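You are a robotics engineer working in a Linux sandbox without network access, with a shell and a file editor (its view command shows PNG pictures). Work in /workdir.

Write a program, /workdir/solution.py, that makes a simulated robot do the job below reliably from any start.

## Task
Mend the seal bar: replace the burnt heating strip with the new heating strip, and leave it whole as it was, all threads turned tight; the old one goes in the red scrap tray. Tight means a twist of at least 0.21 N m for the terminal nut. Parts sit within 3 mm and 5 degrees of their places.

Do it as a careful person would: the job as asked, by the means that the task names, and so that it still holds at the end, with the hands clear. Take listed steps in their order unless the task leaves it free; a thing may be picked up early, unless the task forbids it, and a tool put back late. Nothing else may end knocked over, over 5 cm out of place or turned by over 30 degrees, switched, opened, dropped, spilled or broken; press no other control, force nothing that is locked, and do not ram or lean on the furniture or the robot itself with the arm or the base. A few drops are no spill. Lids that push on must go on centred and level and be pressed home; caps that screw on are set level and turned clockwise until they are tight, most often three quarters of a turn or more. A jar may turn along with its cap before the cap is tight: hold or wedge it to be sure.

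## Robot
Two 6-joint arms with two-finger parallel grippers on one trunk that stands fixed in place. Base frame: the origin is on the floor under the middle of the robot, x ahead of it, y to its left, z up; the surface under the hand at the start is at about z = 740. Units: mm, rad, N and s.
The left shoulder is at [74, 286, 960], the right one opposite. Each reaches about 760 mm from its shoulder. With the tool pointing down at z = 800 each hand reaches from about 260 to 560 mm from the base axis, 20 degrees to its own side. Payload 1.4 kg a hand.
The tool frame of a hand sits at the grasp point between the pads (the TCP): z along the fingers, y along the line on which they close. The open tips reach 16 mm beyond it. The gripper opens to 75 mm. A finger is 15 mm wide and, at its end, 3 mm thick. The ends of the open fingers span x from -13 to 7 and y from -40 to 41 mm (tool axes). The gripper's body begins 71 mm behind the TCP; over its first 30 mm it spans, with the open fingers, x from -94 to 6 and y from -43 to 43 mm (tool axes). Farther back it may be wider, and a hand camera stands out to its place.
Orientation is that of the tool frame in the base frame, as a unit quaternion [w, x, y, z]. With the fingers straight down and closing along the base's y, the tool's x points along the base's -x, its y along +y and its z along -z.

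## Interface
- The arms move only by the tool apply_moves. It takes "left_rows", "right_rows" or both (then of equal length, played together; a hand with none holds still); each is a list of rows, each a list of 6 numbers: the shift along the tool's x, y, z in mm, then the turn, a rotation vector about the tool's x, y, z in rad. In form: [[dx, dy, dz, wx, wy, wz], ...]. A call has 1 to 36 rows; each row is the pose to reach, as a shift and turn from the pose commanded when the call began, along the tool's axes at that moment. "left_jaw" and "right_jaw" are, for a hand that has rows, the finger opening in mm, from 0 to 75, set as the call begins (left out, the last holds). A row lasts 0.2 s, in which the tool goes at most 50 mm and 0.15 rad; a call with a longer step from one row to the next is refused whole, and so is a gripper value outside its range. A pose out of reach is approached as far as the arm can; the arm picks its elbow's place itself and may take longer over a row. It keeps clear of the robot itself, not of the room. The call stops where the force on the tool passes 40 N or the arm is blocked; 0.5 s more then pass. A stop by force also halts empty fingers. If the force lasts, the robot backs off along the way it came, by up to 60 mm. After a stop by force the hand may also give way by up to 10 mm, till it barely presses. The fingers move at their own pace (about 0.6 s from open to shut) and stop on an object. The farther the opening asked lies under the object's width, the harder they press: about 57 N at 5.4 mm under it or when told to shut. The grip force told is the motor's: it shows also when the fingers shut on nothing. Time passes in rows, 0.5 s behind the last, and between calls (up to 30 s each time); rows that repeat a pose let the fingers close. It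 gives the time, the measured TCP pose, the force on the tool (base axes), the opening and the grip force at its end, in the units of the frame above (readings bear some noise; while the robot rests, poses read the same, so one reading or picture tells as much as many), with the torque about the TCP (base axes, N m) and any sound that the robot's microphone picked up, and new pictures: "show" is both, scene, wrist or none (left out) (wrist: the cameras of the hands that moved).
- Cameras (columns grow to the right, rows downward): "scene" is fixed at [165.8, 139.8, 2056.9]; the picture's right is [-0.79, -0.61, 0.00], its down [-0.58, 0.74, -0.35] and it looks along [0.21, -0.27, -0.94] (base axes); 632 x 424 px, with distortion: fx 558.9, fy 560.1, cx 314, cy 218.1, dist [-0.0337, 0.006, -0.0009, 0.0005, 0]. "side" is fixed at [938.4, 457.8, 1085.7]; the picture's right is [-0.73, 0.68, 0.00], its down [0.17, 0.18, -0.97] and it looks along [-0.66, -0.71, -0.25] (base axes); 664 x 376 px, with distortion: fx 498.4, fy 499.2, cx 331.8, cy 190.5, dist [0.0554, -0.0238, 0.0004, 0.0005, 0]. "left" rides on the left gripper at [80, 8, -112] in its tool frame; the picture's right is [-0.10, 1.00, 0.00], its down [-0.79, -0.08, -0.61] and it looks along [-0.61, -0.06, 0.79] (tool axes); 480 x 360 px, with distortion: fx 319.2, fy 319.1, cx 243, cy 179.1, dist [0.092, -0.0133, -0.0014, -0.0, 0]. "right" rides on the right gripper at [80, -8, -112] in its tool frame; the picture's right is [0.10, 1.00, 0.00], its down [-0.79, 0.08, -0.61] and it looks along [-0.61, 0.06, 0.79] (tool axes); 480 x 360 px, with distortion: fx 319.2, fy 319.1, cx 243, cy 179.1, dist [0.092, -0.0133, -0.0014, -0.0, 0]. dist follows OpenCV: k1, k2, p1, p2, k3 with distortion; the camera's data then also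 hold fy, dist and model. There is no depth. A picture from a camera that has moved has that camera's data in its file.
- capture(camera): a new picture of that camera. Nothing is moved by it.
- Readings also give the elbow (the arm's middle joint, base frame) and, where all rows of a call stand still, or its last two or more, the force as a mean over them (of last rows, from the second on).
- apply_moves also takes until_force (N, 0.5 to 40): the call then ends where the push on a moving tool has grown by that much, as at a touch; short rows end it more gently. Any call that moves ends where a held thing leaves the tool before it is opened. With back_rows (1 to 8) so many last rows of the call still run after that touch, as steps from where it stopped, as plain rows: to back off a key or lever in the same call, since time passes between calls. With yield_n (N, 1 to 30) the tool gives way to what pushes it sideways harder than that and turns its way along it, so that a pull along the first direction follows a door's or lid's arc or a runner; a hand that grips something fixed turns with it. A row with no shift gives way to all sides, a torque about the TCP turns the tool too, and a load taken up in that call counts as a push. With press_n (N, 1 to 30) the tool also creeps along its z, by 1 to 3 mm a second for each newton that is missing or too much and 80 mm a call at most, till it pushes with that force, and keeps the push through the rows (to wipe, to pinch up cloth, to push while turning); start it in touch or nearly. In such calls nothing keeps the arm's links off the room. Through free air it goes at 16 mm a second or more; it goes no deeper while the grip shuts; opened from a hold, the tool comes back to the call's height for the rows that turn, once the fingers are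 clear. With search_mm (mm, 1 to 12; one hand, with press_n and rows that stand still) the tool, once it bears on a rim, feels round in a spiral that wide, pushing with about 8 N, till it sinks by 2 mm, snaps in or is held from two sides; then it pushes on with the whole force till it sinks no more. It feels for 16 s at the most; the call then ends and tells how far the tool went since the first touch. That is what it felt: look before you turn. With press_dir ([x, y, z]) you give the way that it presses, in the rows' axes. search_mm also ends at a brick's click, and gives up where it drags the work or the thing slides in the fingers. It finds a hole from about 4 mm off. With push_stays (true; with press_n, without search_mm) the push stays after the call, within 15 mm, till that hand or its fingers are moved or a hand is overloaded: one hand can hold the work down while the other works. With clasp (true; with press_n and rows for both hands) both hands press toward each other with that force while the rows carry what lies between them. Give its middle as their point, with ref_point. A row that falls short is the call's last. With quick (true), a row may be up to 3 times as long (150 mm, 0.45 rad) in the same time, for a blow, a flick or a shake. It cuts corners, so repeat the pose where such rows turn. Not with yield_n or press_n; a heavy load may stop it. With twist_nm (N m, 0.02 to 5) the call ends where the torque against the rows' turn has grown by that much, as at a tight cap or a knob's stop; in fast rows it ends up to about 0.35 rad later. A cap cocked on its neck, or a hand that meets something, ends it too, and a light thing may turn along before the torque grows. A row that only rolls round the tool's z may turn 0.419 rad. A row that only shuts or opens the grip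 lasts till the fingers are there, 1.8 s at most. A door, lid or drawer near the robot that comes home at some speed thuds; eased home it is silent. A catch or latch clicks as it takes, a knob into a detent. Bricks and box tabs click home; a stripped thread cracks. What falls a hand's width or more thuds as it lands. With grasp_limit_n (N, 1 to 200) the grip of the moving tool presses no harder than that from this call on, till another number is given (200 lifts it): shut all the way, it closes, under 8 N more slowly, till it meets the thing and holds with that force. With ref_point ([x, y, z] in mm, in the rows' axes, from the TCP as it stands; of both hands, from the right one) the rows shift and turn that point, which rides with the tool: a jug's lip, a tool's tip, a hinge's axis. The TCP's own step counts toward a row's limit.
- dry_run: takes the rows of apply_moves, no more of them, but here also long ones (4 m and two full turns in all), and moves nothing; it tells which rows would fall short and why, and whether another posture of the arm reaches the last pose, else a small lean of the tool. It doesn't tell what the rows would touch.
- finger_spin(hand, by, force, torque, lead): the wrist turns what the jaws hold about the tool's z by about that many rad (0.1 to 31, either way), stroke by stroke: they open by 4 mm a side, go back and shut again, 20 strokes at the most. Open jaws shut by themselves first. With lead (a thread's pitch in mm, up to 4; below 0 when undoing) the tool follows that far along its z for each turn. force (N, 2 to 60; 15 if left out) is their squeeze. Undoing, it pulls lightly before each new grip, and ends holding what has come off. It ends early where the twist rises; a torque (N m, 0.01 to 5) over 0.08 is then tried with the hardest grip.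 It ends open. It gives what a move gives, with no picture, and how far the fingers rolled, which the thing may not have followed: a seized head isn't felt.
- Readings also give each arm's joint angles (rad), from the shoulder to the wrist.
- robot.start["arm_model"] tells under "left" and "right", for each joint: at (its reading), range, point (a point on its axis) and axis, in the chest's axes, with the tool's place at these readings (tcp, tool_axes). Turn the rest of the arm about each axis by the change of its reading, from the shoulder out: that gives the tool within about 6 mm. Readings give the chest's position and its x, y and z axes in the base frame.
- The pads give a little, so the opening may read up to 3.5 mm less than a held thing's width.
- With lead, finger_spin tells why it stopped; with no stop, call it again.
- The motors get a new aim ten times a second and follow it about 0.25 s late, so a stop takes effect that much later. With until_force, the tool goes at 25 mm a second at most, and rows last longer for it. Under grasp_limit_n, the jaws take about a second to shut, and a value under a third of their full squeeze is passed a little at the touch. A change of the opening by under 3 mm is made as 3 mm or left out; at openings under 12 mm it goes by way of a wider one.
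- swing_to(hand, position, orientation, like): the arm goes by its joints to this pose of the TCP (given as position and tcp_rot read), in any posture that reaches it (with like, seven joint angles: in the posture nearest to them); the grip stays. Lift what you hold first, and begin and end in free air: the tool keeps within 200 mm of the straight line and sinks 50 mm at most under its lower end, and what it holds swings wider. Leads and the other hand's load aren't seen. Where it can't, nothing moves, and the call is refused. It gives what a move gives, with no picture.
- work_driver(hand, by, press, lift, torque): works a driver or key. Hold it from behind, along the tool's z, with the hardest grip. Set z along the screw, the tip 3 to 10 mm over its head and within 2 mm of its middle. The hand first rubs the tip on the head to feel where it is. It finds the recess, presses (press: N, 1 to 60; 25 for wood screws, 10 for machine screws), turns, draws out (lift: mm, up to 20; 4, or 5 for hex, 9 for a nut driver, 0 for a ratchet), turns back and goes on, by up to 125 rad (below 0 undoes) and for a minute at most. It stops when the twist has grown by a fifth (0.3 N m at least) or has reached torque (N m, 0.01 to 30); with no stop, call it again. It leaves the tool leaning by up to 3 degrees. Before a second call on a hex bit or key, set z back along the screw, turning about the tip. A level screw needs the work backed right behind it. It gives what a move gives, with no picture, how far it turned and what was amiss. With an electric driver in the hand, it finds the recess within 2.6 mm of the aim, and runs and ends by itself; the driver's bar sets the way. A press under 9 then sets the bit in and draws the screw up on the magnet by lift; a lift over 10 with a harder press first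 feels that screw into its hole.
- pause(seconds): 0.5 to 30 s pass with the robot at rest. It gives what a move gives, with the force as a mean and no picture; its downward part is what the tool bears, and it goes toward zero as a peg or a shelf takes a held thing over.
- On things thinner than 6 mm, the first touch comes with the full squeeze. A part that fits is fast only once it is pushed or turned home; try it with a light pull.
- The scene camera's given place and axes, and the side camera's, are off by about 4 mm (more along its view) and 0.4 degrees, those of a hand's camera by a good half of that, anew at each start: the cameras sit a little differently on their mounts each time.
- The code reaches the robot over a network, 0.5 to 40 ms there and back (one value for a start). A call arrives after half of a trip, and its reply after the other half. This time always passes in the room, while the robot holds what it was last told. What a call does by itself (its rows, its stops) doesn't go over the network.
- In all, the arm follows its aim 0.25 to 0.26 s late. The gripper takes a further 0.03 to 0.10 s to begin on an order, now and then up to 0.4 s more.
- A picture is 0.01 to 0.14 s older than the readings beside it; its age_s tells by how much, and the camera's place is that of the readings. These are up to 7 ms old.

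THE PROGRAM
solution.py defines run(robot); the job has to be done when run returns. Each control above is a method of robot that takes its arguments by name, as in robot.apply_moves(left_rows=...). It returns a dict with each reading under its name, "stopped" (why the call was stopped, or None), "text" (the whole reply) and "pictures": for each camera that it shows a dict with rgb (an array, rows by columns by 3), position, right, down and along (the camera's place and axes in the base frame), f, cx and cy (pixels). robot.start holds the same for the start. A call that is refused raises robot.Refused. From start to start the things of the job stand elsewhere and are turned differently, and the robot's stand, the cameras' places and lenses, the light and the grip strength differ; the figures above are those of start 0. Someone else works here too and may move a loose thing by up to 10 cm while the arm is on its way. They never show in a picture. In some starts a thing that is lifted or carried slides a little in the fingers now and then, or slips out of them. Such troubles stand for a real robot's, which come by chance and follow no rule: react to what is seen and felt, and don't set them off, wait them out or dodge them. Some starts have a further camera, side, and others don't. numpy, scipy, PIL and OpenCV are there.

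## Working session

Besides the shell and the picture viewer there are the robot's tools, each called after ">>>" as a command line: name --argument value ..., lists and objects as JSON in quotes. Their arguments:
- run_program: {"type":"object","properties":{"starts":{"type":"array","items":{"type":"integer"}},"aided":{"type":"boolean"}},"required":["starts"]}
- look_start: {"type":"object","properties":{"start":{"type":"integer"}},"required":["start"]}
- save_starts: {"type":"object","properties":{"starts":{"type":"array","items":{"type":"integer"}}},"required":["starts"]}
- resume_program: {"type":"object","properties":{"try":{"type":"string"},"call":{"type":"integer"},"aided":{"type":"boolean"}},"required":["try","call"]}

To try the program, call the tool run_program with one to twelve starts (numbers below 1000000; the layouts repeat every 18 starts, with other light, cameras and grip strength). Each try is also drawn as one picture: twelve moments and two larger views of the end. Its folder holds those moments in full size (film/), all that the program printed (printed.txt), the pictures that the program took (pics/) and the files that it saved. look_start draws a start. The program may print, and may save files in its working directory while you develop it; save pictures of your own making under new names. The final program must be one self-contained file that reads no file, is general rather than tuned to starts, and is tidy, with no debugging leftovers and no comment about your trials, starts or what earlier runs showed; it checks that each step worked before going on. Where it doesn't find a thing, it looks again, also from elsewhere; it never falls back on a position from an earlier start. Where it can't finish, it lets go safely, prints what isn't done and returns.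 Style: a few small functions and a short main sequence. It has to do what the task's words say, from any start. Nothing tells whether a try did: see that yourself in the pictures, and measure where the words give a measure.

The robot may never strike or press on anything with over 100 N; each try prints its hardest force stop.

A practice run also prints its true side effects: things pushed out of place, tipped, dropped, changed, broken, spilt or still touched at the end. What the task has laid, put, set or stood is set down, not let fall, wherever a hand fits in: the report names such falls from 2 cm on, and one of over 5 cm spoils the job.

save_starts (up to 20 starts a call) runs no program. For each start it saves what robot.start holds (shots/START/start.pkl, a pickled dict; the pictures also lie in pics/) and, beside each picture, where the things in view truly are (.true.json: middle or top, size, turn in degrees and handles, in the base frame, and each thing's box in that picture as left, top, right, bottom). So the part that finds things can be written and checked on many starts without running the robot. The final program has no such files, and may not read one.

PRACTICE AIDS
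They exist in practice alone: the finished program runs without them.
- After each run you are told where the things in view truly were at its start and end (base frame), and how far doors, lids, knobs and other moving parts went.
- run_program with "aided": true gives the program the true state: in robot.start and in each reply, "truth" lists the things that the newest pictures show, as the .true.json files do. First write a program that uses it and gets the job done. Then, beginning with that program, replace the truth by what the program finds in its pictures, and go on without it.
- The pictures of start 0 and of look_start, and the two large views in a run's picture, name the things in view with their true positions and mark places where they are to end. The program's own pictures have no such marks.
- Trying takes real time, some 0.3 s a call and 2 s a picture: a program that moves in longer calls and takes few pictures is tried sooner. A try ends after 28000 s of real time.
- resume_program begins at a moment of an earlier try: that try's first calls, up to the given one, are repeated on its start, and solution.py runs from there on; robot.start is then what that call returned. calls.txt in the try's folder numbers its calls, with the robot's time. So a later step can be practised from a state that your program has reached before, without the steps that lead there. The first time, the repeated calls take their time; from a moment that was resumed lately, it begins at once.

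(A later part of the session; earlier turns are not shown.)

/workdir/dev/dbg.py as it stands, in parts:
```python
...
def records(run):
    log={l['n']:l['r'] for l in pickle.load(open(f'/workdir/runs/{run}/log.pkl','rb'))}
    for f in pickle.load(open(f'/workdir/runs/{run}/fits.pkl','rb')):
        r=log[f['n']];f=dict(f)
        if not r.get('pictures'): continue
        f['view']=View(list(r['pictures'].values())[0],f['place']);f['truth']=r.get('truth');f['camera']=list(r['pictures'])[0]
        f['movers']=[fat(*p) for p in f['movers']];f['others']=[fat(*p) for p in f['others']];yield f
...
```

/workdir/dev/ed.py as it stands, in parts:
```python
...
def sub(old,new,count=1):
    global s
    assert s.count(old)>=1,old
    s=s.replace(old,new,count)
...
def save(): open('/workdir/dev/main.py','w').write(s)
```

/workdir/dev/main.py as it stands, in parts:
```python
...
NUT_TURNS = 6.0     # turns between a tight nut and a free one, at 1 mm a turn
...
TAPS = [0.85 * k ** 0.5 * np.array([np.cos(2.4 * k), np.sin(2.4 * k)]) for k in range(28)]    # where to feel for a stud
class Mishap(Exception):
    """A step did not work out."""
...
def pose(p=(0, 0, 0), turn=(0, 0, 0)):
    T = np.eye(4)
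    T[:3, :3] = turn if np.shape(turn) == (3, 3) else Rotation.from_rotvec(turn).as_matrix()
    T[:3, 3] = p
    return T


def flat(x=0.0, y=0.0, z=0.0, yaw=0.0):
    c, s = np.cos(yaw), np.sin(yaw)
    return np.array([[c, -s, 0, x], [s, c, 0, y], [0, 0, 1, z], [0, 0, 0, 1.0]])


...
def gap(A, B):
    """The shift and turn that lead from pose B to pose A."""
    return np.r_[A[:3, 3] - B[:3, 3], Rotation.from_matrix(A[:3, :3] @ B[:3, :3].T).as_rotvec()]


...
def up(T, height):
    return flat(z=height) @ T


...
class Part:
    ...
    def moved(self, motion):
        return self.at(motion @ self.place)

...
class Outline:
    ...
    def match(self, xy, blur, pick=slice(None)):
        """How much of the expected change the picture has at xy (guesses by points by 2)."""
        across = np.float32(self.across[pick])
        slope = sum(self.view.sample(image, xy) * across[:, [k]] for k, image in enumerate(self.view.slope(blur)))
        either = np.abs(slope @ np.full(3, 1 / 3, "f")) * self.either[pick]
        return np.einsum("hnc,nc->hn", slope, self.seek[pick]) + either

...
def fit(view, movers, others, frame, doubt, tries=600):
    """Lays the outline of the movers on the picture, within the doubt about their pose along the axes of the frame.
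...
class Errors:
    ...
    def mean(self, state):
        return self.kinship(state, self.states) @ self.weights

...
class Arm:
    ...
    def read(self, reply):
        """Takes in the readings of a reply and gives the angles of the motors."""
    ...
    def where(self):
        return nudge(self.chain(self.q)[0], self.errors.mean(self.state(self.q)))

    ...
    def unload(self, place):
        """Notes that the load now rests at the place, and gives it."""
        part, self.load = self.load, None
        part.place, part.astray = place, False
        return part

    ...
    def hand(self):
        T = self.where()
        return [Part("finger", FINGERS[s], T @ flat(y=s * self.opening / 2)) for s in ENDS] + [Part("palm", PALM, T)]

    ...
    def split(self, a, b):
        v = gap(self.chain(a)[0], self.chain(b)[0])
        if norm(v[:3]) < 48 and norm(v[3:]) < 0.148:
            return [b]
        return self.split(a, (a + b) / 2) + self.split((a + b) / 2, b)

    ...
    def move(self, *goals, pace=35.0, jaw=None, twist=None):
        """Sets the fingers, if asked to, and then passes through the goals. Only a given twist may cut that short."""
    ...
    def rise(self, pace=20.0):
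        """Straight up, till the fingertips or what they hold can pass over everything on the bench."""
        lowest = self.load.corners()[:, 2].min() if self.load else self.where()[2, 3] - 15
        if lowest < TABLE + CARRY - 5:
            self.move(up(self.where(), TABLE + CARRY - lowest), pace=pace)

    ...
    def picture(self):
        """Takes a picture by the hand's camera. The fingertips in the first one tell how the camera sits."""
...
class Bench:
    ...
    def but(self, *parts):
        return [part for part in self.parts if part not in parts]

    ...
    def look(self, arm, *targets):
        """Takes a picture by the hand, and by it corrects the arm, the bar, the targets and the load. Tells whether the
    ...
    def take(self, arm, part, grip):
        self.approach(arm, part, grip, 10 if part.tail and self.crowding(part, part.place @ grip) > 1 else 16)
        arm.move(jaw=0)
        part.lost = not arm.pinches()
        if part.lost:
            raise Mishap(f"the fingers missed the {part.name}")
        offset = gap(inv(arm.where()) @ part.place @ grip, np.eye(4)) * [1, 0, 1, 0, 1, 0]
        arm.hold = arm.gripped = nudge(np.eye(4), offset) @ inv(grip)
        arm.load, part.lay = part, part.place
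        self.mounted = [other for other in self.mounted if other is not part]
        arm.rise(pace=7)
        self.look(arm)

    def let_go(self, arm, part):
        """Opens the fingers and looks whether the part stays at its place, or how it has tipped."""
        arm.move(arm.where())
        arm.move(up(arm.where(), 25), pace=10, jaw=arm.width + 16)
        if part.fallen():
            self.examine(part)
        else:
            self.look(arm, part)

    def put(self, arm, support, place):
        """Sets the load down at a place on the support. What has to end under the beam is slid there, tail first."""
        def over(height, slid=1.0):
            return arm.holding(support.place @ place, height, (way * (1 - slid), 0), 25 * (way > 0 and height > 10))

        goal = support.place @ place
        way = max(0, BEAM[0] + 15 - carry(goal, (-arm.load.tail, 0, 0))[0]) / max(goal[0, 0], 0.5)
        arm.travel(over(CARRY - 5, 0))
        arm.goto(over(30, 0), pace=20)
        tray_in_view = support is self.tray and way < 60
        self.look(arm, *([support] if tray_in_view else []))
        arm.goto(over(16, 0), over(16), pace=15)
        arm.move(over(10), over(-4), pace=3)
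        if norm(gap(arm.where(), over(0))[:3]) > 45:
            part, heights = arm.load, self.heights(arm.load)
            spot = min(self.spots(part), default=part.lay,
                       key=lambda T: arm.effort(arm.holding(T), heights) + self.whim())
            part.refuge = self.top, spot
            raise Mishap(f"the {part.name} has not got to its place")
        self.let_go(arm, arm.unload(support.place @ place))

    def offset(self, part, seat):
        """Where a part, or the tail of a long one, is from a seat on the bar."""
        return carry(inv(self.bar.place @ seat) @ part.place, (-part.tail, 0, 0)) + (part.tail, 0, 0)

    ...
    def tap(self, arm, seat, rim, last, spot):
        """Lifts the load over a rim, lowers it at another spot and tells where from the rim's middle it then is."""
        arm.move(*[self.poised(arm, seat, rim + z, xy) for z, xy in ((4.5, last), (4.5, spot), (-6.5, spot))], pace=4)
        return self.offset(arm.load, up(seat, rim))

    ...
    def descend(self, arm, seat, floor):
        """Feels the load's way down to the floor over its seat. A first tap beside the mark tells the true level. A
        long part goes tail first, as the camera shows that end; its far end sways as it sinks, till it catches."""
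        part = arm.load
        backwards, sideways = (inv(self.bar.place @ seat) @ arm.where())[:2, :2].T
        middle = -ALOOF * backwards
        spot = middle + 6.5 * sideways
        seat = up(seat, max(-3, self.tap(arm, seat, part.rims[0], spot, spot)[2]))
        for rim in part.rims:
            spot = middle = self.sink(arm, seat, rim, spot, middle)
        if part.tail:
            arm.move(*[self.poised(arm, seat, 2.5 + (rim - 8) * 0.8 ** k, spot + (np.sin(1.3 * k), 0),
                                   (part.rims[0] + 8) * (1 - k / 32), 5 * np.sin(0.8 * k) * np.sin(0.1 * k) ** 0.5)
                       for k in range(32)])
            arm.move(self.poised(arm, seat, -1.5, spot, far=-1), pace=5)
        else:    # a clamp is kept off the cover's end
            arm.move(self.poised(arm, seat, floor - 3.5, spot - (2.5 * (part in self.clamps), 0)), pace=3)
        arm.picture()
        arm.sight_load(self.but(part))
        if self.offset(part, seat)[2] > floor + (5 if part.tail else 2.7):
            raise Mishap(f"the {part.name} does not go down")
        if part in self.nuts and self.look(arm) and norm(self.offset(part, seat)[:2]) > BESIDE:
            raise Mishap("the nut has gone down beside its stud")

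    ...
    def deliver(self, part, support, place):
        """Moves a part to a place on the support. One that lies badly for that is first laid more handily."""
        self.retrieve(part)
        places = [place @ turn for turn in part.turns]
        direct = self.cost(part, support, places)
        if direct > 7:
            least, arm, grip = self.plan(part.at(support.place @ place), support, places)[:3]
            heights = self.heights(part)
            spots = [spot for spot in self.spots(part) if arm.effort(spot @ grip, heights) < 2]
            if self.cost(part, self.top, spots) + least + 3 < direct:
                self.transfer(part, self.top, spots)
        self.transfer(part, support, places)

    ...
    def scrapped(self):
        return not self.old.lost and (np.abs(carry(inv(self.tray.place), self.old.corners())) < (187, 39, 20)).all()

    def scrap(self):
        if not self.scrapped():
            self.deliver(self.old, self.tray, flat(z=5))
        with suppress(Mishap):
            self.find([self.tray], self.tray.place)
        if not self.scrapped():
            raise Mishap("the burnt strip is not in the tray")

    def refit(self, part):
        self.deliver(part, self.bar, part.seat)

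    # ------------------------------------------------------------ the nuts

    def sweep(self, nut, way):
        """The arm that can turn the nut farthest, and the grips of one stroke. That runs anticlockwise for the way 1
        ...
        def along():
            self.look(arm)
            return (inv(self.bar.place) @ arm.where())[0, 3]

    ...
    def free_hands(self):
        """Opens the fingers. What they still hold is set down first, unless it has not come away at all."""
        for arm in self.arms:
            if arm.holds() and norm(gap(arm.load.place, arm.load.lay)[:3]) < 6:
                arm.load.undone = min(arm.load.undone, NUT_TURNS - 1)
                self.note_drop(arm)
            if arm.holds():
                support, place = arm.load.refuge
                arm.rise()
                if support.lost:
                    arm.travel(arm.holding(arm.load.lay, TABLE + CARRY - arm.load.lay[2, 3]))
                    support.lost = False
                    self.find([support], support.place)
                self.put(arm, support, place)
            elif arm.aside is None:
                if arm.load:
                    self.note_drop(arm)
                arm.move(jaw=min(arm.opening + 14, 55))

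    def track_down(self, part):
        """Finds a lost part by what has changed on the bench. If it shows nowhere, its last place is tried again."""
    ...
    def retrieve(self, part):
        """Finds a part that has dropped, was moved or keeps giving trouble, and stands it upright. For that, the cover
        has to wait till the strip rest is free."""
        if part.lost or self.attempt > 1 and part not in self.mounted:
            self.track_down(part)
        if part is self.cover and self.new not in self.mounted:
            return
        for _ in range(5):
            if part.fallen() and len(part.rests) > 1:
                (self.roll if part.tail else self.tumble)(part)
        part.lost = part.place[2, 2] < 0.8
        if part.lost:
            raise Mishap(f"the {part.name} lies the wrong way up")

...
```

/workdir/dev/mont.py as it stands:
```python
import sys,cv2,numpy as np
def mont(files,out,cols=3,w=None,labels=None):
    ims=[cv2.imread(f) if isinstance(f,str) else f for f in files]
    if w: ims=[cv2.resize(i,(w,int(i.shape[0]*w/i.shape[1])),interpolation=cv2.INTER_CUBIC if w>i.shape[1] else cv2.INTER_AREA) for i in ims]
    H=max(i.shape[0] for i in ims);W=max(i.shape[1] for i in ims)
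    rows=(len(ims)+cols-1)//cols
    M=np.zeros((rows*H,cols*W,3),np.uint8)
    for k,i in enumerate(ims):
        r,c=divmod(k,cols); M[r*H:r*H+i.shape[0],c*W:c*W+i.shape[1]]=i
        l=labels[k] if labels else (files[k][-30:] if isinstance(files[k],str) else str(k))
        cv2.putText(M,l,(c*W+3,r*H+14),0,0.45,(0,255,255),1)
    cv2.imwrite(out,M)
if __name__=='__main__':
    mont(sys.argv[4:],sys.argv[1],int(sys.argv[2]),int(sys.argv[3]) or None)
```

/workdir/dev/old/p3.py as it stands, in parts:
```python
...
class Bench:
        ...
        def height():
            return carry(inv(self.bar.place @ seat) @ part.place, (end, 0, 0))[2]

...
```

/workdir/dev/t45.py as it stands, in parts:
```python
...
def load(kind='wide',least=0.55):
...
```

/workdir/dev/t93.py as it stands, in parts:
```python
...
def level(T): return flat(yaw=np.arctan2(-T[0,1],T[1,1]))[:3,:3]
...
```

```bash
cd /workdir && ls runs/083_start90006/pics | tail -4; P=runs/082_start90006/pics; F=$(ls runs/083_start90006/pics/*right.png | tail -1); python dev/mont.py view/m90006b.jpg 2 720 $P/513_right.png $F; cat $P/511_right.json; echo; cat $P/513_right.json; echo; cat ${F%.png}.json; sed -n 492,522p dev/main.py; sed -n 655,685p dev/main.py
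```

```text
519_right.json
519_right.png
{"position": [334.5, -265.3, 962.1], "right": [-0.2919, 0.9564, 0.0112], "down": [0.7553, 0.2234, 0.6162], "along": [0.5868, 0.1884, -0.7875], "f": 319.2, "cx": 243.0, "cy": 179.1, "fy": 319.1, "dist": [0.092, -0.0133, -0.0014, -0.0, 0], "model": "radial", "age_s": 0.038}
{"position": [334.5, -266.3, 941.6], "right": [-0.2831, 0.9591, -0.0002], "down": [0.7569, 0.2236, 0.6141], "along": [0.589, 0.1737, -0.7893], "f": 319.2, "cx": 243.0, "cy": 179.1, "fy": 319.1, "dist": [0.092, -0.0133, -0.0014, -0.0, 0], "model": "radial", "age_s": 0.014}
{"position": [336.8, -268.9, 932.3], "right": [-0.2882, 0.9576, 0.0011], "down": [0.7513, 0.2254, 0.6203], "along": [0.5937, 0.1797, -0.7844], "f": 319.2, "cx": 243.0, "cy": 179.1, "fy": 319.1, "dist": [0.092, -0.0133, -0.0014, -0.0, 0], "model": "radial", "age_s": 0.021}class Arm:
    """One arm. Its goals are true poses of the tool; it allows for the errors of its readings and for friction."""
    JOINTS = [0, 1, 3, 4, 5, 6]
    PLAY = 0.003       # backlash of the first joint
    STRETCHED = 0.3    # the least bend of the elbow
    HULL = [(97, 0, -111), (55, 0, -70), (6, 50, -70), (6, -50, -70), (-94, 35, -56), (-94, -35, -56), (0, 0, -260)]

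    def __init__(self, robot, side, waiting):
        start, model = robot.start, robot.start["arm_model"][side]
        chest = pose(start["chest position"], Rotation.from_matrix(np.transpose(start["chest axes"])).as_matrix())
        self.robot, self.side, self.waiting = robot, side, waiting
        self.zero, self.limits, axes, points = (np.array(model[key])[self.JOINTS]
                                                for key in ("at", "range", "axis", "point"))
        self.axes, self.points = unit(axes @ chest[:3, :3].T), carry(chest, points)
        self.tool = chest @ pose(model["tcp"], Rotation.from_matrix(np.transpose(model["tool_axes"])).as_matrix())
        self.errors, self.moves, self.bias, self.link = Errors(), 0, np.zeros(6), self.zero[0]
        self.berth, self.hazards = self.folded(waiting)[:2, 3], np.zeros(MAP.shape[:2])
        self.load = self.width = self.hold = self.gripped = self.aside = self.view = self.other = None
        self.halt(start)
        self.mount = inv(self.where()) @ View(start["pictures"][side]).place

    def chain(self, q):
        """The tool's pose as read at the joint angles q, and its Jacobian."""
        T, axes, points, turns = np.eye(4), [], [], Rotation.from_rotvec(self.axes * (q - self.zero)[:, None])
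        for axis, point, R in zip(self.axes, self.points, turns.as_matrix()):
            axes.append(T[:3, :3] @ axis)
            points.append(carry(T, point))
            T = T @ pose(point - R @ point, R)
        T = T @ self.tool
        return T, np.c_[np.cross(axes, T[:3, 3] - np.array(points)), axes].T

    def track(self, goals, pace):
        """The joint angles along a way through the goals that curves round the shoulder."""
        T, q, path = self.where(), self.q, []
        for goal in goals:
            start, end, v = self.polar(T), self.polar(goal), gap(goal, T)
            count = int(max(norm(v[:3]) / pace, norm(v[3:]) / 0.14, abs(sum((end - start)[:2])) / 0.14)) + 1
            for point in self.poses(np.linspace(start, end, count + 1)[1:]):
                for _ in range(2):
                    q, miss = self.solve(self.misread(point, q), q)
                if miss > 15:
                    raise Mishap(f"the {self.side} arm cannot reach its goal")
                path.append(q)
            T = goal
        return path

    def led(self, path):
        """Adds to each joint the lead that its friction asks for."""
        reach = norm(self.where()[:2, 3] - self.points[0, :2])
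        slack = np.array([6.5, 3 + 0.025 * reach, 7, 5, 5.7, 5.3]) * 1e-3
        lead, aims = np.clip(self.aim - self.bias - self.q, -slack, slack), []
        for before, q in zip([self.q] + path, path):
            lead = np.clip(lead + (q - before) / 0.0015 * slack, -slack, slack)
            aims.append(q + lead + self.bias)
        return aims

    def split(self, a, b):
        v = gap(self.chain(a)[0], self.chain(b)[0])
        if norm(v[:3]) < 48 and norm(v[3:]) < 0.148:
            return [b]
        return self.split(a, (a + b) / 2) + self.split((a + b) / 2, b)
```

View /workdir/view/m90006b.jpg

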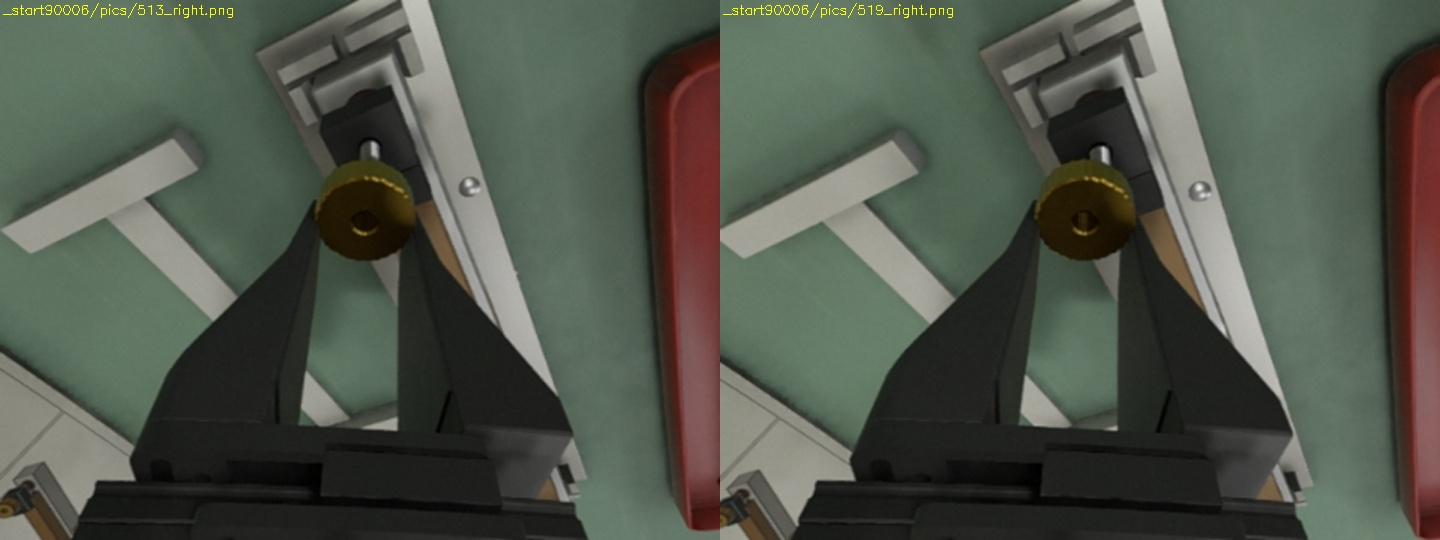

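```bash
cd /workdir && sed -n 243,266p dev/main.py; sed -n 322,421p dev/main.py; grep -n -A22 "^STEP 13" runs/081_start81006/dbg.txt | cut -c1-220
```

```text
class View:
    """A picture and the place of its camera."""

    def __init__(self, pic, place=None):
        self.pic, self.rgb, self.f, self.slopes = pic, pic["rgb"].astype(np.float32), pic["f"], {}
        axes = Rotation.from_matrix(np.column_stack([pic["right"], pic["down"], pic["along"]])).as_matrix()
        self.place = pose(pic["position"], axes) if place is None else place

    def pixels(self, xy):
        k1, k2, p1, p2, k3 = self.pic.get("dist", np.zeros(5))
        x, y = xy[..., 0], xy[..., 1]
        r2 = np.minimum(x * x + y * y, 1.5)
        k = 1 + r2 * (k1 + r2 * (k2 + r2 * k3))
        u = x * k + 2 * p1 * x * y + p2 * (r2 + 2 * x * x)
        v = y * k + 2 * p2 * x * y + p1 * (r2 + 2 * y * y)
        return np.stack([self.f * u + self.pic["cx"], self.pic.get("fy", self.f) * v + self.pic["cy"]], -1)

    def shows(self, xy):
        px = self.pixels(xy)
        return ((px > 3) & (px < np.array(self.rgb.shape[1::-1]) - 4)).all(-1)

    def sample(self, image, xy):
        return cv2.remap(image, self.pixels(xy).astype(np.float32), None, cv2.INTER_LINEAR)

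class Outline:
    """The points on the edges of the movers that a view should show, with the change of colour expected at each."""

    def __init__(self, view, movers, others):
        rows = []
        for part in movers:
            T = inv(view.place) @ part.place
            rows.append(np.concatenate([solid.edges for solid in part.solids]) @ T[:3, :3].T)
            rows[-1][:, 0] += T[:3, 3]
        P, along, n1, n2 = np.concatenate(rows).transpose(1, 0, 2)
        front1, front2 = (P * n1).sum(1) < 0, (P * n2).sum(1) < 0
        keep = np.where((n1 * n2).sum(1) < 0.85, front1 | front2, front1 != front2) & (P[:, 2] > 30)
        keep[keep] = view.shows(P[keep, :2] / P[keep, 2:])
        P, along = P[keep], along[keep]
        xy = P[:, :2] / P[:, 2:]
        step = (along[:, :2] - xy * along[:, 2:]) / P[:, 2:] * view.f
        across = unit(step[:, ::-1] * [1, -1])
        rays = np.concatenate([xy + across * s / view.f for s in (0, -1.5, 1.5)])
        depth, tones, normal = (np.split(a, 3) for a in cast(view.place, movers + others, rays))
        change = tones[2] - tones[1]
        keep = (depth[0] > P[:, 2] - 0.3) & (change.any(1) | (norm(np.cross(normal[1], normal[2]), axis=1) > 0.7))
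        brighter = change.mean(1, keepdims=True)
        unsure = np.abs(brighter) < 0.45    # gloss and shade may make either side the brighter one
        seek, either = unit(change - np.where(unsure, 1, 0.8) * brighter), 0.6 * unsure[:, 0]
        contrast = 0.6 * (seek * change).sum(1) + 0.2 * either
        weight = np.minimum(norm(step, axis=1) / 5, 1) * np.minimum(contrast / 0.25, 1)
        self.view, self.P, self.xy, self.across, self.weight = view, P[keep], xy[keep], across[keep], weight[keep]
        self.seek, self.either = np.float32(seek / contrast[:, None])[keep], np.float32(either / contrast)[keep]

    def match(self, xy, blur, pick=slice(None)):
        """How much of the expected change the picture has at xy (guesses by points by 2)."""
        across = np.float32(self.across[pick])
        slope = sum(self.view.sample(image, xy) * across[:, [k]] for k, image in enumerate(self.view.slope(blur)))
        either = np.abs(slope @ np.full(3, 1 / 3, "f")) * self.either[pick]
        return np.einsum("hnc,nc->hn", slope, self.seek[pick]) + either

    def motion(self, frame):
        """How the points move in the picture with shifts along and turns about the axes of the frame."""
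        F = inv(self.view.place) @ frame
        axes, lever = F[:3, :3].T, self.P - F[:3, 3]
        d = np.stack([np.broadcast_to(a, lever.shape) for a in axes] + [np.cross(a, lever) for a in axes])
        return (d[..., :2] - self.xy * d[..., 2:]) / self.P[:, 2:]

    def measure(self, reach):
        """For each point, the pixels to the nearest fitting edge of the picture and how clear that edge is."""
        s = np.arange(-reach, reach + 0.1, 0.5)
        r = self.match(self.xy + s[:, None, None] * self.across / self.view.f, 0.7)
        peak = (r[1:-1] >= r[:-2]) & (r[1:-1] > r[2:])
        worth = np.where(peak, np.tanh(r[1:-1]), 0) * np.exp(-1.1 * (s[1:-1, None] / reach) ** 2)
        k, i = worth.argmax(0) + 1, np.arange(len(self.xy))
        a, b, c = r[k - 1, i], r[k, i], r[k + 1, i]
        offset = s[k] + 0.25 * np.clip((a - c) / np.minimum(a - 2 * b + c, -1e-6), -1, 1)
        return offset, np.where(worth.max(0) > 0, np.clip(1.5 * np.tanh(b) - 0.3, 0, 1), 0)

    def guess(self, frame, root, tries):
        """The best of many random motions, refined on ever sharper pictures."""
        rng = np.random.default_rng(0)
        pick = rng.permutation(len(self.P))[:250]
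        J, weight = np.tensordot(root.T, self.motion(frame)[:, pick], 1), self.weight[pick]
        pull = (J * self.across[pick]).sum(2) * self.view.f
        guesses = np.r_[np.zeros((1, 6)), rng.normal(size=(tries, 6)) * 1.2]
        for blur, scatter in ((3, 5), (3, 3), (3, 2), (1.5, 1.5), (1.5, 1), (1.5, 0.7), (0.7, 0.5), (0.7, 0.5)):
            r = np.tanh(np.maximum(self.match(self.xy[pick] + np.tensordot(guesses, J, 1), blur, pick), -0.2))
            score = r @ weight / weight.sum() - (0.003 + 0.6 / self.weight.sum()) * (guesses ** 2).sum(1)
            best = guesses[np.argsort(-score)[:30]]
            spread = np.linalg.cholesky(inv(pull @ pull.T / len(pick) * 4 / scatter ** 2 + np.eye(6) * 5 / scatter))
            guesses = np.r_[best, np.repeat(best, 15, 0) + rng.normal(size=(450, 6)) @ spread.T]
        return root @ best[0]


def fit(view, movers, others, frame, doubt, tries=600):
    """Lays the outline of the movers on the picture, within the doubt about their pose along the axes of the frame.
    Gives the motion that does it, the share of the outline that was found and what that tells about the pose."""
    x, prior = np.zeros(6), inv(doubt)
    for reach in [0, 0] * (tries > 0) + [4, 3, 2.5, 2.5]:
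        motion, here = frame @ pose(x[:3], x[3:]) @ inv(frame), frame @ pose(x[:3])
        outline = Outline(view, [part.moved(motion) for part in movers], others)
        if outline.weight.sum() < 6:
            return np.eye(4), 0.0, np.zeros((6, 6))
        if not reach:
            x += outline.guess(here, np.linalg.cholesky(doubt) * (0.4 if x.any() else 1), tries)
            continue
        offset, clear = outline.measure(reach)
        J, step = (outline.motion(here) * outline.across).sum(2).T * view.f, np.zeros(6)
        for _ in range(6):
            w = outline.weight * clear / (1 + ((offset - J @ step) / (reach / 4)) ** 2)
            info = J.T @ (J * w[:, None])
            step = np.linalg.solve(info + prior, J.T @ (w * offset) - prior @ x)
        x += step
    share = outline.weight @ (clear * (np.abs(offset - J @ step) < 1.2)) / (outline.weight.sum() + 2)
    return frame @ pose(x[:3], x[3:]) @ inv(frame), share, info


def wary_fit(view, movers, others, frame, narrow, wide, margin):
    """The fit within the narrow doubt, unless one within the wide doubt finds more of the outline by the margin."""
    near = fit(view, movers, others, frame, narrow, 1000)
    far = fit(view, movers, others, frame, wide, 3000) if near[1] + margin < 0.8 else near
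    return far if far[1] > near[1] + margin else near


404:STEP 13 put a nut back n=468 t=0
405-  plan 0.3s cost 0.2 right lean 0 grip [-1.2  0.  17.2] to [ 399.2 -248.   794. ] 15
406-  plan 0.3s cost 0.2 right lean 0 grip [-1.2  0.  17.2] to [ 399.2 -248.   794. ] 15
407-  look 471  | jig 0.82/0.81 arm(0.9 0.6 0.3|0.1 -0.1 0.0) | seal bar 0.69 -0.6 0.1 0.0 0.1° | terminal  0.78 0.5 0.2 0.0 1.1°
408-  look 473  | jig 0.79/0.77 arm(0.2 -1.3 0.3|-0.1 -0.1 -0.2) | seal bar 0.78 -0.1 -0.2 0.0 -0.1° | terminal  0.77 -0.2 0.3 0.0 1.2°
409-    move 474 r (5.5 0.2 0.4|-0.0 -0.1 0.4) F [2.2 0.  0. ] M -0.03 jaw 44.2
410-    move 475 r  F [-0.9  0.   0.5] M 0.00 jaw 26.8
411-    move 476 r (5.0 -1.3 -0.0|-0.0 -0.4 -0.0) F [-0.2  0.6 -2.8] M -0.01 jaw 26.8
412-  look 477  | jig 0.84/0.83 arm(0.2 0.4 0.0|0.0 -0.0 0.0) | seal bar 0.75 -0.5 -0.0 0.0 -0.0° | load 0.59/0.58(-0.3 0.1 0.1|0.1 -0.0 -0.0)
413-  look 479  | jig 0.80/0.88 arm(0.8 -0.9 0.4|-0.0 -0.2 -0.2) | seal bar 0.80 -0.6 -0.2 0.0 -0.1° | load 0.55/0.56(-0.3 0.2 0.1|0.2 0.1 0.0) at [-153.5   -2.4   97.4]
414-  look 481  | jig 0.79/0.84 arm(-0.5 0.5 -0.3|-0.0 0.1 0.1) | seal bar 0.71 -0.4 -0.4 0.0 -0.1° | load 0.71(-0.1 0.2 0.0|0.1 -0.1 0.0) at [-155.7   -1.1   73.8]
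415-    at [3.6 5.2 0.2] 
416-    at [ 5.  -2.4  0. ] 
417-    at [2.8 0.1 0. ] 
418-    at [ 4.1 -3.2 -0.1] 
419-    at [5.2 0.4 0. ] 
420-    at [ 0.9 -2.4 -0.1] 
421-    at [ 5.6 -2.2 -0.1] 
422-    at [ 0.8  2.1 -4.9] 
423-    move 490 r (0.9 -1.0 3.6|-0.1 -0.4 -0.1) F [-3.2 -0.5  0.3] M 0.07 jaw 26.6
424-  held 491  | load 0.81(0.6 -0.0 -0.0|0.0 -0.2 -0.0)
425-    at [0.3 0.6 6.1] 
426-  look 492  | jig 0.80/0.87 arm(-0.2 -0.6 -0.5|-0.0 0.0 -0.1) | seal bar 0.66 0.2 -0.4 0.0 -0.1° | load 0.81(0.5 -0.0 -0.0|0.0 -0.2 -0.0) at [-158.4    0.4   59.9]
```

```bash
cd /workdir && cat > dev/t110.py <<'EOF'
import glob,re,sys,numpy as np
sys.path.insert(0,'dev');from main import TAPS
np.set_printoptions(suppress=True,precision=1,linewidth=200)
rows=[]
for f in sorted(glob.glob('runs/0[678]*/dbg.txt')):
    step=None;seq=None
    for line in open(f):
        if line.startswith('STEP'): step=int(line.split()[1])
        m=re.match(r'    at \[([^\]]*)\]',line)
        if m and seq is not None: seq.append(np.array(m.group(1).split(),float));continue
        if seq and len(seq)>1:
            n=next((k for k,s in enumerate(seq[1:]) if s[2]<-3.4 and np.hypot(*s[:2])<8),len(seq)-2)+1
            rows.append((f[5:-8],step,np.array(seq[1:n+1]),len(seq)-1-n))
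        seq=[] if line.startswith('  look') and ' at [' in line else None
for name,steps in (('strip',(7,)),('cover',(8,)),('clamp',(9,10)),('nut',(11,13))):
    R=[r for r in rows if r[1] in steps];n=np.array([len(r[2]) for r in R]);n2=np.array([r[3] for r in R])
    print(name,len(R),'taps',np.bincount(n),'second rim',np.bincount(n2))
    print('  sunk at',np.mean([r[2][-1] for r in R],0),np.std([r[2][-1] for r in R],0))
    for r in R:
        if len(r[2])>4:
            miss=r[2][:-1,:2]-np.array(TAPS[:len(r[2])-1]);print('   ',r[0],r[1],len(r[2]),'miss',miss.mean(0),'sd',miss.std(0),'sunk at',r[2][-1])
EOF
python dev/t110.py
```

```text
strip 62 taps [ 0 58  2  1  1] second rim [ 0 62]
  sunk at [-0.2  0.  -7.2] [0.7 0.5 0.9]
cover 74 taps [ 0 67  5  0  0  0  0  0  0  0  0  0  0  0  0  0  0  0  0  0  0  0  0  0  0  0  0  0  2] second rim [74]
  sunk at [-1.1  0.1 -7.3] [1.6 1.  1.5]
    062_start1823 8 28 miss [-0.7  0.4] sd [0.8 0.8] sunk at [-2.2  4.8 -0.8]
    062_start1823 8 28 miss [-0.6  0.1] sd [0.9 0.8] sunk at [-1.4  4.8 -0.7]
clamp 104 taps [ 0 57 15 11  6  2  4  0  1  3  0  2  0  0  1  0  0  0  0  0  0  0  1  0  0  0  0  0  1] second rim [ 1 49 18 14  5  1  3  0  1  1  2  4  0  0  1  1  0  1  0  0  0  0  0  0  0  0  0  0  2]
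  sunk at [ 0.6 -0.  -7.3] [1.2 1.1 1.4]
    061_start588 10 6 miss [1.  0.3] sd [0.8 0.6] sunk at [ 3.3 -1.1 -7.5]
    066_start3002 9 6 miss [-5.   1.2] sd [1.3 0.2] sunk at [ 0.8 -1.7 -7.6]
    074_start3996 9 28 miss [-3.6  2. ] sd [0.9 0.5] sunk at [-5.8  6.9 -0.7]
    074_start3996 9 11 miss [-5.4  2.6] sd [0.7 0.8] sunk at [  1.3  -2.1 -11. ]
    074_start4002 9 8 miss [-3.6  2.1] sd [0.7 0.5] sunk at [  1.4  -1.9 -10.5]
    074_start4009 9 6 miss [-2.6  0.5] sd [1.3 0.6] sunk at [ 1.5  0.1 -7.6]
    074_start4009 10 5 miss [ 1.7 -0.8] sd [0.6 0.4] sunk at [-1.1 -0.3 -5.8]
    078_start70004 9 9 miss [-2.9  0.5] sd [0.7 0.5] sunk at [ 1.5  0.6 -7.3]
    078_start70010 9 22 miss [-5.   1.2] sd [1.6 0.6] sunk at [  3.8   0.8 -11.2]
    081_start81001 9 9 miss [-3.6  0.3] sd [0.8 0.9] sunk at [ 2.3  1.3 -8.3]
    081_start81001 10 5 miss [ 5.8 -1.8] sd [0.5 0.4] sunk at [-1.1 -0.9 -6.4]
    081_start81002 9 9 miss [-2.7  0.3] sd [0.8 0.5] sunk at [ 1.7  1.1 -7.2]
    081_start81006 9 6 miss [-2.5  0.8] sd [0.3 0.6] sunk at [ 2.3 -2.  -9. ]
    081_start81012 10 14 miss [-4.  2.] sd [1.  1.2] sunk at [ 2.8 -0.7 -8.9]
    081_start81013 9 11 miss [-5.6  2.1] sd [0.8 0.5] sunk at [-0.6 -2.  -8.8]
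nut 102 taps [ 0 52 29  9  3  3  0  2  0  1  0  0  0  0  0  0  0  0  2  0  0  0  0  0  0  0  0  0  1] second rim [102]
  sunk at [ 0.2 -0.  -5.1] [1.  0.9 0.5]
    061_start578 13 5 miss [ 1.8 -1.4] sd [1.1 0.9] sunk at [-0.3  0.3 -5.6]
    066_start3011 11 9 miss [-1.3 -0.5] sd [1.  0.5] sunk at [ 1.7  0.7 -5.8]
    074_start3998 13 7 miss [ 1.9 -1.5] sd [0.7 0.8] sunk at [ 0.2 -0.1 -5.8]
    074_start4002 11 28 miss [-1.9 -0.2] sd [2.2 0.7] sunk at [-2.2  3.1 -1.3]
    074_start4002 13 18 miss [ 5.  -0.9] sd [0.9 0.9] sunk at [ 0.6 -0.4 -6.2]
    078_start70004 11 5 miss [ 1.2 -0.3] sd [1.1 0.3] sunk at [-0.7  0.1 -5.2]
    078_start70008 11 18 miss [ 1.5 -0.5] sd [1.7 0.7] sunk at [ 1.4  0.3 -3.5]
    081_start81003 13 5 miss [ 3.1 -0.8] sd [0.3 0.7] sunk at [ 0.3 -1.  -5.4]
    081_start81006 13 7 miss [ 3.9 -1.5] sd [0.7 0.7] sunk at [ 0.8  2.1 -4.9]
```

```bash
cd /workdir && cat > dev/t111.py <<'EOF'
import glob,re,sys,numpy as np
sys.path.insert(0,'dev');from main import TAPS
np.set_printoptions(suppress=True,precision=2,linewidth=200)
rows=[]
for f in sorted(glob.glob('runs/0[678]*/dbg.txt')):
    step=None;seq=None
    for line in open(f):
        if line.startswith('STEP'): step=int(line.split()[1])
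        m=re.match(r'    at \[([^\]]*)\]',line)
        if m and seq is not None: seq.append(np.array(m.group(1).split(),float));continue
        if seq and len(seq)>1:
            n=next((k for k,s in enumerate(seq[1:]) if s[2]<-3.4 and np.hypot(*s[:2])<8),len(seq)-2)+1
            s=np.sign(seq[0][1]);mid=np.array([.75*s,0])
            first=seq[0][:2]-mid-(0,6.5*s)
            later=(np.array(seq[1:n])[:,:2]-np.array(TAPS[:n-1])-mid).mean(0) if n>1 else None
            rows.append((f[5:-8],step,first,later,n,len(seq)-1-n,seq[0][2]))
        seq=[] if line.startswith('  look') and ' at [' in line else None
for name,steps in (('strip',(7,)),('cover',(8,)),('clamp',(9,10)),('nut',(11,13))):
    R=[r for r in rows if r[1] in steps];F=np.array([r[2] for r in R])
    print(name,'level tap miss mean',F.mean(0),'sd',F.std(0),'max',np.abs(F).max(0))
    one=np.array([r[2] for r in R if r[4]==1]);print('   sank at once: mean',one.mean(0),'sd',one.std(0),'max',np.abs(one).max(0))
    P=[r for r in R if r[3] is not None];a=np.array([r[2] for r in P]);b=np.array([r[3] for r in P])
    for g in 0,.6,.8,1: print('   gain',g,'rest mean',(b-g*a).mean(0),'rms',np.sqrt(((b-g*a)**2).mean(0)),'max',np.abs(b-g*a).max(0))
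    if name=='clamp':
        for r in R:
            if r[5]>5: print('     second rim',r[0],r[1],r[2],r[4],r[5])
EOF
python dev/t111.py
```

```text
strip level tap miss mean [-1.53 -0.01] sd [1.07 0.83] max [3.95 3.4 ]
   sank at once: mean [-1.48 -0.06] sd [1.03 0.82] max [3.45 3.4 ]
   gain 0 rest mean [-2.15  0.5 ] rms [2.69 1.16] max [3.25 2.11]
   gain 0.6 rest mean [-0.77  0.09] rms [1.36 0.82] max [2.08 1.15]
   gain 0.8 rest mean [-0.31 -0.04] rms [1.07 0.75] max [1.69 1.23]
   gain 1 rest mean [ 0.15 -0.18] rms [0.99 0.71] max [1.3  1.33]
cover level tap miss mean [-1.   -0.21] sd [2.12 1.47] max [7.45 5.5 ]
   sank at once: mean [-1.15 -0.12] sd [1.81 1.37] max [5.85 5.5 ]
   gain 0 rest mean [ 0.83 -1.52] rms [4.23 2.27] max [8.35 4.3 ]
   gain 0.6 rest mean [ 0.52 -0.84] rms [2.06 1.31] max [3.88 2.42]
   gain 0.8 rest mean [ 0.41 -0.61] rms [1.39 1.18] max [2.39 2.56]
   gain 1 rest mean [ 0.31 -0.38] rms [0.87 1.22] max [1.6 2.7]
clamp level tap miss mean [-0.81  0.28] sd [2.09 1.04] max [4.95 2.7 ]
   sank at once: mean [-0.49  0.14] sd [1.69 0.95] max [4.35 2.2 ]
   gain 0 rest mean [-1.11  0.45] rms [2.39 1.44] max [5.03 3.61]
   gain 0.6 rest mean [-0.39  0.18] rms [1.49 1.05] max [4.91 2.95]
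   gain 0.8 rest mean [-0.15  0.09] rms [1.49 1.  ] max [4.92 2.73]
   gain 1 rest mean [0.09 0.01] rms [1.68 1.01] max [4.93 2.51]
     second rim 061_start581 9 [-1.55 -0.5 ] 4 10
     second rim 061_start581 10 [-1.45  0.3 ] 4 11
     second rim 066_start3000 10 [0.35 0.6 ] 2 6
     second rim 066_start3004 10 [0.05 0.6 ] 1 11
     second rim 066_start3007 9 [ 0.65 -0.5 ] 1 15
     second rim 066_start3011 10 [ 0.35 -0.1 ] 3 17
     second rim 066_start3012 10 [0.75 0.  ] 2 28
     second rim 066_start3015 9 [-2.15 -0.4 ] 3 10
     second rim 074_start3997 9 [-3.45  0.1 ] 4 6
     second rim 074_start3998 9 [-2.15  0.4 ] 3 11
     second rim 074_start4002 9 [-4.15  1.  ] 8 14
     second rim 074_start4008 10 [-0.55  1.1 ] 2 6
     second rim 078_start70007 10 [0.05 0.6 ] 1 28
     second rim 081_start81008 9 [-4.95  0.8 ] 3 9
     second rim 081_start81010 9 [ 0.35 -1.4 ] 1 11
     second rim 081_start81014 10 [1.05 0.4 ] 2 8
nut level tap miss mean [0.82 0.13] sd [1.66 1.  ] max [5.35 3.4 ]
   sank at once: mean [0.83 0.26] sd [1.31 0.79] max [3.75 2.4 ]
   gain 0 rest mean [ 0.67 -0.55] rms [1.79 1.18] max [4.21 3.1 ]
   gain 0.6 rest mean [ 0.18 -0.55] rms [1.07 1.15] max [2.1  2.44]
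   gain 0.8 rest mean [ 0.01 -0.55] rms [1.09 1.23] max [2.75 2.38]
   gain 1 rest mean [-0.15 -0.55] rms [1.26 1.34] max [3.4  2.94]
```

```bash
cd /workdir/dev && cat ed.py && python - <<'EOF'
from ed import *
sub('''        """Feels the load's way down to the floor over its seat. A first tap beside the mark tells the true level. A
        long part goes tail first, as the camera shows that end; its far end sways as it sinks, till it catches."""''',
'''        """Feels the load's way down to the floor over its seat. A first tap beside the mark tells the true level and
        how far the arm misses its aim. A long part goes tail first, as the camera shows that end; its far end sways as
        it sinks, till it catches."""''')
sub('''        seat = up(seat, max(-3, self.tap(arm, seat, part.rims[0], spot, spot)[2]))
''','''        felt = self.tap(arm, seat, part.rims[0], spot, spot)
        seat, middle = up(seat, max(-3, felt[2])), middle + 0.75 * (spot - felt[:2])
''')
sub('''        self.mounted = [other for other in self.mounted if other is not part]
        arm.rise(pace=7)
        self.look(arm)
''','''        self.mounted = [other for other in self.mounted if other is not part]
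        self.lift(arm)
        self.look(arm)

    def on_stud(self, part):
        """Whether the part is a nut that stands upright on its stud."""
        x, y, z = self.offset(part, part.seat)
        return part in self.nuts and part.place[2, 2] > 0.93 and np.hypot(x, y) < 8 and -3 < z < 16

    def leave_on_stud(self, nut):
        nut.place, nut.astray = up(self.bar.place @ nut.seat, min(nut.undone, NUT_TURNS)), False
        self.mounted += [] if nut in self.mounted else [nut]

    def bar_raised(self, arm, height):
        """Whether the hand's camera shows that the end of the bar has come up with the load, by about the height."""
        def share(rise):
            tilt = hinge @ pose(turn=(0, -rise / (2 * stud), 0)) @ inv(hinge)
            movers = [self.jig] + [part.moved(tilt) for part in self.mounted]
            return fit(arm.view, movers, others, pose(arm.where()[:3, 3]), arm.doubt())[1]

        arm.picture()
        stud, others = arm.load.seat[0, 3], self.but(self.jig, *self.mounted) + arm.hand()
        hinge = self.bar.place @ flat(-stud)
        return max(share(height), share(0.6 * height)) > share(0) + 0.06

    def lift(self, arm):
        """Lifts the load. A nut on its stud first goes up a little, to see that it does not take the bar along."""
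        T = arm.where()
        if self.on_stud(arm.load):
            arm.move(up(T, 11), pace=5)
            if self.bar_raised(arm, gap(arm.where(), T)[2]):
                arm.move(up(T, -1), pace=3)
                arm.load.undone = NUT_TURNS - 1
                self.leave_on_stud(arm.unload(arm.load.place))
                raise Mishap("the nut is still on its thread")
        arm.rise(pace=7)
''')
sub('''                support, place = arm.load.refuge
                arm.rise()
''','''                support, place = arm.load.refuge
                self.lift(arm)
''')
sub('''        """Moves a part to a place on the support. One that lies badly for that is first laid more handily."""
        self.retrieve(part)
        places''','''        """Moves a part to a place on the support. One that lies badly for that is first laid more handily."""
        places''')
sub('''        if not self.scrapped():
            self.deliver(self.old''','''        if not self.scrapped():
            self.retrieve(self.old)
            self.deliver(self.old''')
sub('''    def refit(self, part):
        self.deliver(part, self.bar, part.seat)
''','''    def refit(self, part):
        """Puts a part on its seat. A nut that is on its stud already stays there, as its thread may have caught."""
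        self.retrieve(part)
        if not self.on_stud(part):
            self.deliver(part, self.bar, part.seat)
''')
sub('''            self.track_down(part)
        if part is self.cover and self.new''','''            self.track_down(part)
        if self.on_stud(part):
            self.leave_on_stud(part)
        if part is self.cover and self.new''')
save()
EOF
grep -n "deliver(" main.py; cat > t112.py <<'EOF'
import sys,glob,re,pickle
sys.path.insert(0,'/workdir/dev')
from dbg import *
import dbg
for run in sys.argv[1:]:
    txt=open(f'/workdir/runs/{run}/dbg.txt').read().split('\n');want=[];step=0
    for a,b in zip(txt,txt[1:]):
        if a.startswith('STEP'): step=int(a.split()[1])
        if step in (11,13) and a.startswith('  look') and b.startswith('    at') and float(a.split()[-1][:-1])>68: want.append(int(a.split()[1]))
    for f in records(run):
        if f['n'] in want and f['movers'][0].name=='jig':
            want.remove(f['n']);jig,*mounted=f['movers'];bar=[p for p in mounted if p.name=='seal bar'][0]
            frame,doubt=f['args'][:2];stud=158*np.sign((inv(bar.place)@frame)[0,3]);hinge=bar.place@flat(-stud)
            def share(rise):
                tilt=hinge@pose(turn=(0,-rise/(2*stud),0))@inv(hinge)
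                return fit(f['view'],[jig]+[p.moved(tilt) for p in mounted],f['others'],frame,doubt)[1]
            print(run,f['n'],' '.join('%+.0f:%.2f'%(h,share(h)) for h in (0,4,6,10,-6,-10)),flush=True)
EOF
cd .. && time python dev/t112.py $(ls runs | grep '^081')
```

```text
"tiny editing helpers for main.py"
s=open('/workdir/dev/main.py').read()
def sub(old,new,count=1):
    global s
    assert s.count(old)>=1,old
    s=s.replace(old,new,count)
def between(a,b,new):
    global s
    i=s.index(a);j=s.index(b,i) if b else len(s)
    s=s[:i]+new+s[j:]
def save(): open('/workdir/dev/main.py','w').write(s)
1288:    def deliver(self, part, support, place):
1315:            self.deliver(self.old, self.tray, flat(z=5))
1325:            self.deliver(part, self.bar, part.seat)
081_start81000 318 +0:0.73 +4:0.63 +6:0.64 +10:0.24 -6:0.52 -10:0.30
081_start81000 388 +0:0.86 +4:0.69 +6:0.70 +10:0.66 -6:0.73 -10:0.64
081_start81001 335 +0:0.59 +4:0.50 +6:0.51 +10:0.13 -6:0.33 -10:0.31
081_start81001 409 +0:0.70 +4:0.56 +6:0.55 +10:0.55 -6:0.60 -10:0.58
081_start81002 329 +0:0.69 +4:0.61 +6:0.60 +10:0.21 -6:0.60 -10:0.29
081_start81002 397 +0:0.83 +4:0.72 +6:0.69 +10:0.62 -6:0.71 -10:0.67
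081_start81003 316 +0:0.68 +4:0.65 +6:0.60 +10:0.27 -6:0.49 -10:0.26
081_start81003 384 +0:0.76 +4:0.67 +6:0.64 +10:0.55 -6:0.69 -10:0.54
081_start81005 354 +0:0.86 +4:0.73 +6:0.68 +10:0.57 -6:0.67 -10:0.48
081_start81005 426 +0:0.60 +4:0.54 +6:0.49 +10:0.40 -6:0.52 -10:0.33
081_start81006 481 +0:0.79 +4:0.68 +6:0.65 +10:0.59 -6:0.69 -10:0.61
081_start81008 430 +0:0.81 +4:0.68 +6:0.64 +10:0.54 -6:0.55 -10:0.54
081_start81010 460 +0:0.74 +4:0.69 +6:0.65 +10:0.51 -6:0.60 -10:0.46
081_start81010 575 +0:0.60 +4:0.53 +6:0.45 +10:0.46 -6:0.69 -10:0.66
081_start81012 337 +0:0.70 +4:0.61 +6:0.58 +10:0.42 -6:0.64 -10:0.56
081_start81012 410 +0:0.72 +4:0.64 +6:0.45 +10:0.32 -6:0.58 -10:0.30
081_start81013 330 +0:0.65 +4:0.58 +6:0.53 +10:0.30 -6:0.47 -10:0.32
081_start81013 407 +0:0.83 +4:0.76 +6:0.73 +10:0.68 -6:0.71 -10:0.69
081_start81014 330 +0:0.65 +4:0.55 +6:0.55 +10:0.13 -6:0.42 -10:0.26
081_start81014 405 +0:0.74 +4:0.63 +6:0.63 +10:0.62 -6:0.69 -10:0.65
081_start81015 346 +0:0.64 +4:0.56 +6:0.50 +10:0.22 -6:0.49 -10:0.29
081_start81015 428 +0:0.85 +4:0.76 +6:0.72 +10:0.61 -6:0.72 -10:0.69
real	0m36.812s
user	1m5.787s
sys	0m1.245s
```

```bash
cd /workdir/dev && python - <<'EOF'
from ed import *
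sub('''        if self.on_stud(part):
            self.leave_on_stud(part)
''','''        if part not in self.mounted and self.on_stud(part):
            self.leave_on_stud(part)
''')
sub('''        self.mounted += [] if nut in self.mounted else [nut]
''','''        self.mounted.append(nut)
''')
sub("> share(0) + 0.06","> share(0) + 0.04")
save()
EOF
sed -n 844,928p main.py
```

```text
    def but(self, *parts):
        return [part for part in self.parts if part not in parts]

    def whim(self):
        """A random cost that makes a step go another way after it has failed twice."""
        return 0.6 * max(0, self.attempt - 1) * self.dice.random()

    def heights(self, *ignored):
        """For each cell of the map, the top of the highest thing within 30 mm; unknown things count as tall."""
        top = TABLE + 100.0 * self.strange
        for part in self.but(*ignored):
            for solid in part.solids:
                corners, inside = carry(part.place, solid.corners), np.zeros(top.shape, np.uint8)
                cv2.fillConvexPoly(inside, cv2.convexHull(np.int32(np.column_stack(cell_of(corners)[::-1]))), 1)
                top = np.maximum(top, inside * corners[:, 2].max())
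        return cv2.dilate(top, cv2.getStructuringElement(cv2.MORPH_ELLIPSE, (2 * int(30 / CELL) + 1,) * 2))

    def cramped(self, arm):
        """For each cell of the map, the share of its surroundings that is taken up by other things or hard to reach."""
        reach = norm(MAP - arm.points[0, :2], axis=2)
        hard = np.pad((self.heights() > TABLE + CARRY)[1:-1, 1:-1], 1, constant_values=True) | (abs(reach - 390) > 190)
        return cv2.GaussianBlur(np.float32(hard), (0, 0), 70 / CELL, borderType=cv2.BORDER_REPLICATE)

    def tops(self, points, ignored):
        """The height of whatever stands at each of the points."""
        depth = cast(pose((0, 0, TABLE + 5e4), (np.pi, 0, 0)), self.but(ignored), points[:, :2] * (1, -1) / 5e4)[0]
        return TABLE + np.maximum(0, 5e4 - depth)

    def hover(self, part, place):
        """How far a long part would float over the things under it."""
        line = carry(place, np.linspace(part.spine[0], part.spine[-1], 30) + part.core)
        aside = flat(yaw=heading_of(place))[:3, 1] * 0.42 * part.span[1]
        floor = np.minimum(self.tops(line + aside, part), self.tops(line - aside, part))
        return (line[:, 2] - floor).min() - norm(part.span[1:] * place[2, 1:3]) / 2

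    def spots(self, part):
        """The places at which a part can lie on a free patch of the bench."""
        free = np.pad(self.heights(part)[1:-1, 1:-1] == TABLE, 1)
        room = distance_transform_edt(free) * CELL > (3 if part.tail else 14)
        spots = [flat(*p, TABLE, k * np.pi / 8) for p in MAP[::10, ::10][room[::10, ::10]] for k in range(16)]
        return [spot for spot in spots if room[cell_of(carry(spot, part.spine))].all()]

    # ------------------------------------------------------------ looking

    def overviews(self):
        """Pictures of the whole bench by the scene camera: with the idle arms tucked away, and with them elsewhere."""
        for aside in (0.0, 0.7, 0.0):
            for arm in self.arms:
                if not arm.load and arm.aside != aside:
                    arm.tuck(aside)
            yield View(self.robot.capture(camera="scene")["pictures"]["scene"])

    def find(self, movers, near=None, views=()):
        """Finds parts anywhere beside the bar, or near a place: in the pictures given, or else in new ones."""
        others, stand = self.but(*movers), Part("stand", STAND, np.eye(4))
        odds = self.heights(*movers) < TABLE + 30 if near is None else norm(MAP - near[:2, 3], axis=2) < 150
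        for view in chain(views, self.overviews()):
            worth, motion = max(search(view, movers, [*others, stand], odds), key=lambda f: f[0], default=(0, None))
            if worth > 0.55:
                for part in movers:
                    part.place = motion @ part.place
                self.parts = others + movers
                return
        raise Mishap(f"the {movers[0].name} is not to be seen")

    def survey(self):
        for part in self.mounted:
            part.place = up(part.seat, TABLE)
        self.jig.place, self.tray.place, self.rest.place, self.new.place = (flat(z=TABLE + z) for z in (0, 0, 0, 14))
        views = list(self.overviews())
        for movers in [self.jig, *self.mounted], [self.tray], [self.new]:
            self.find(movers, views=views)
        self.find([self.rest], self.new.place, views)
        self.at_first = views, [part.at(part.place.copy()) for part in self.parts]
        self.chart(np.any([view.bare() for view in views], axis=0))

    def chart(self, bare):
        """Maps what is neither bare bench nor a known part. Where that is wide and not in front of the bench, it may
        be tall."""
        unknown = np.uint8(~bare & (self.heights() == TABLE))
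        self.strange = cv2.morphologyEx(unknown, cv2.MORPH_OPEN, np.ones((3, 3))) > 0
        tall = depth_in(self.strange & np.maximum.accumulate(depth_in(bare) > 10)) > 15
        for arm in self.arms:
            arm.hazards = np.maximum((depth_in(tall) + 55) / 40, 0) ** 2
```

>>> save_starts --starts '[90006]'

```text
shots/90006: start.pkl, pics/000_scene.true.json, pics/000_right.true.json, pics/000_left.true.json, pics/000_side.true.json
```

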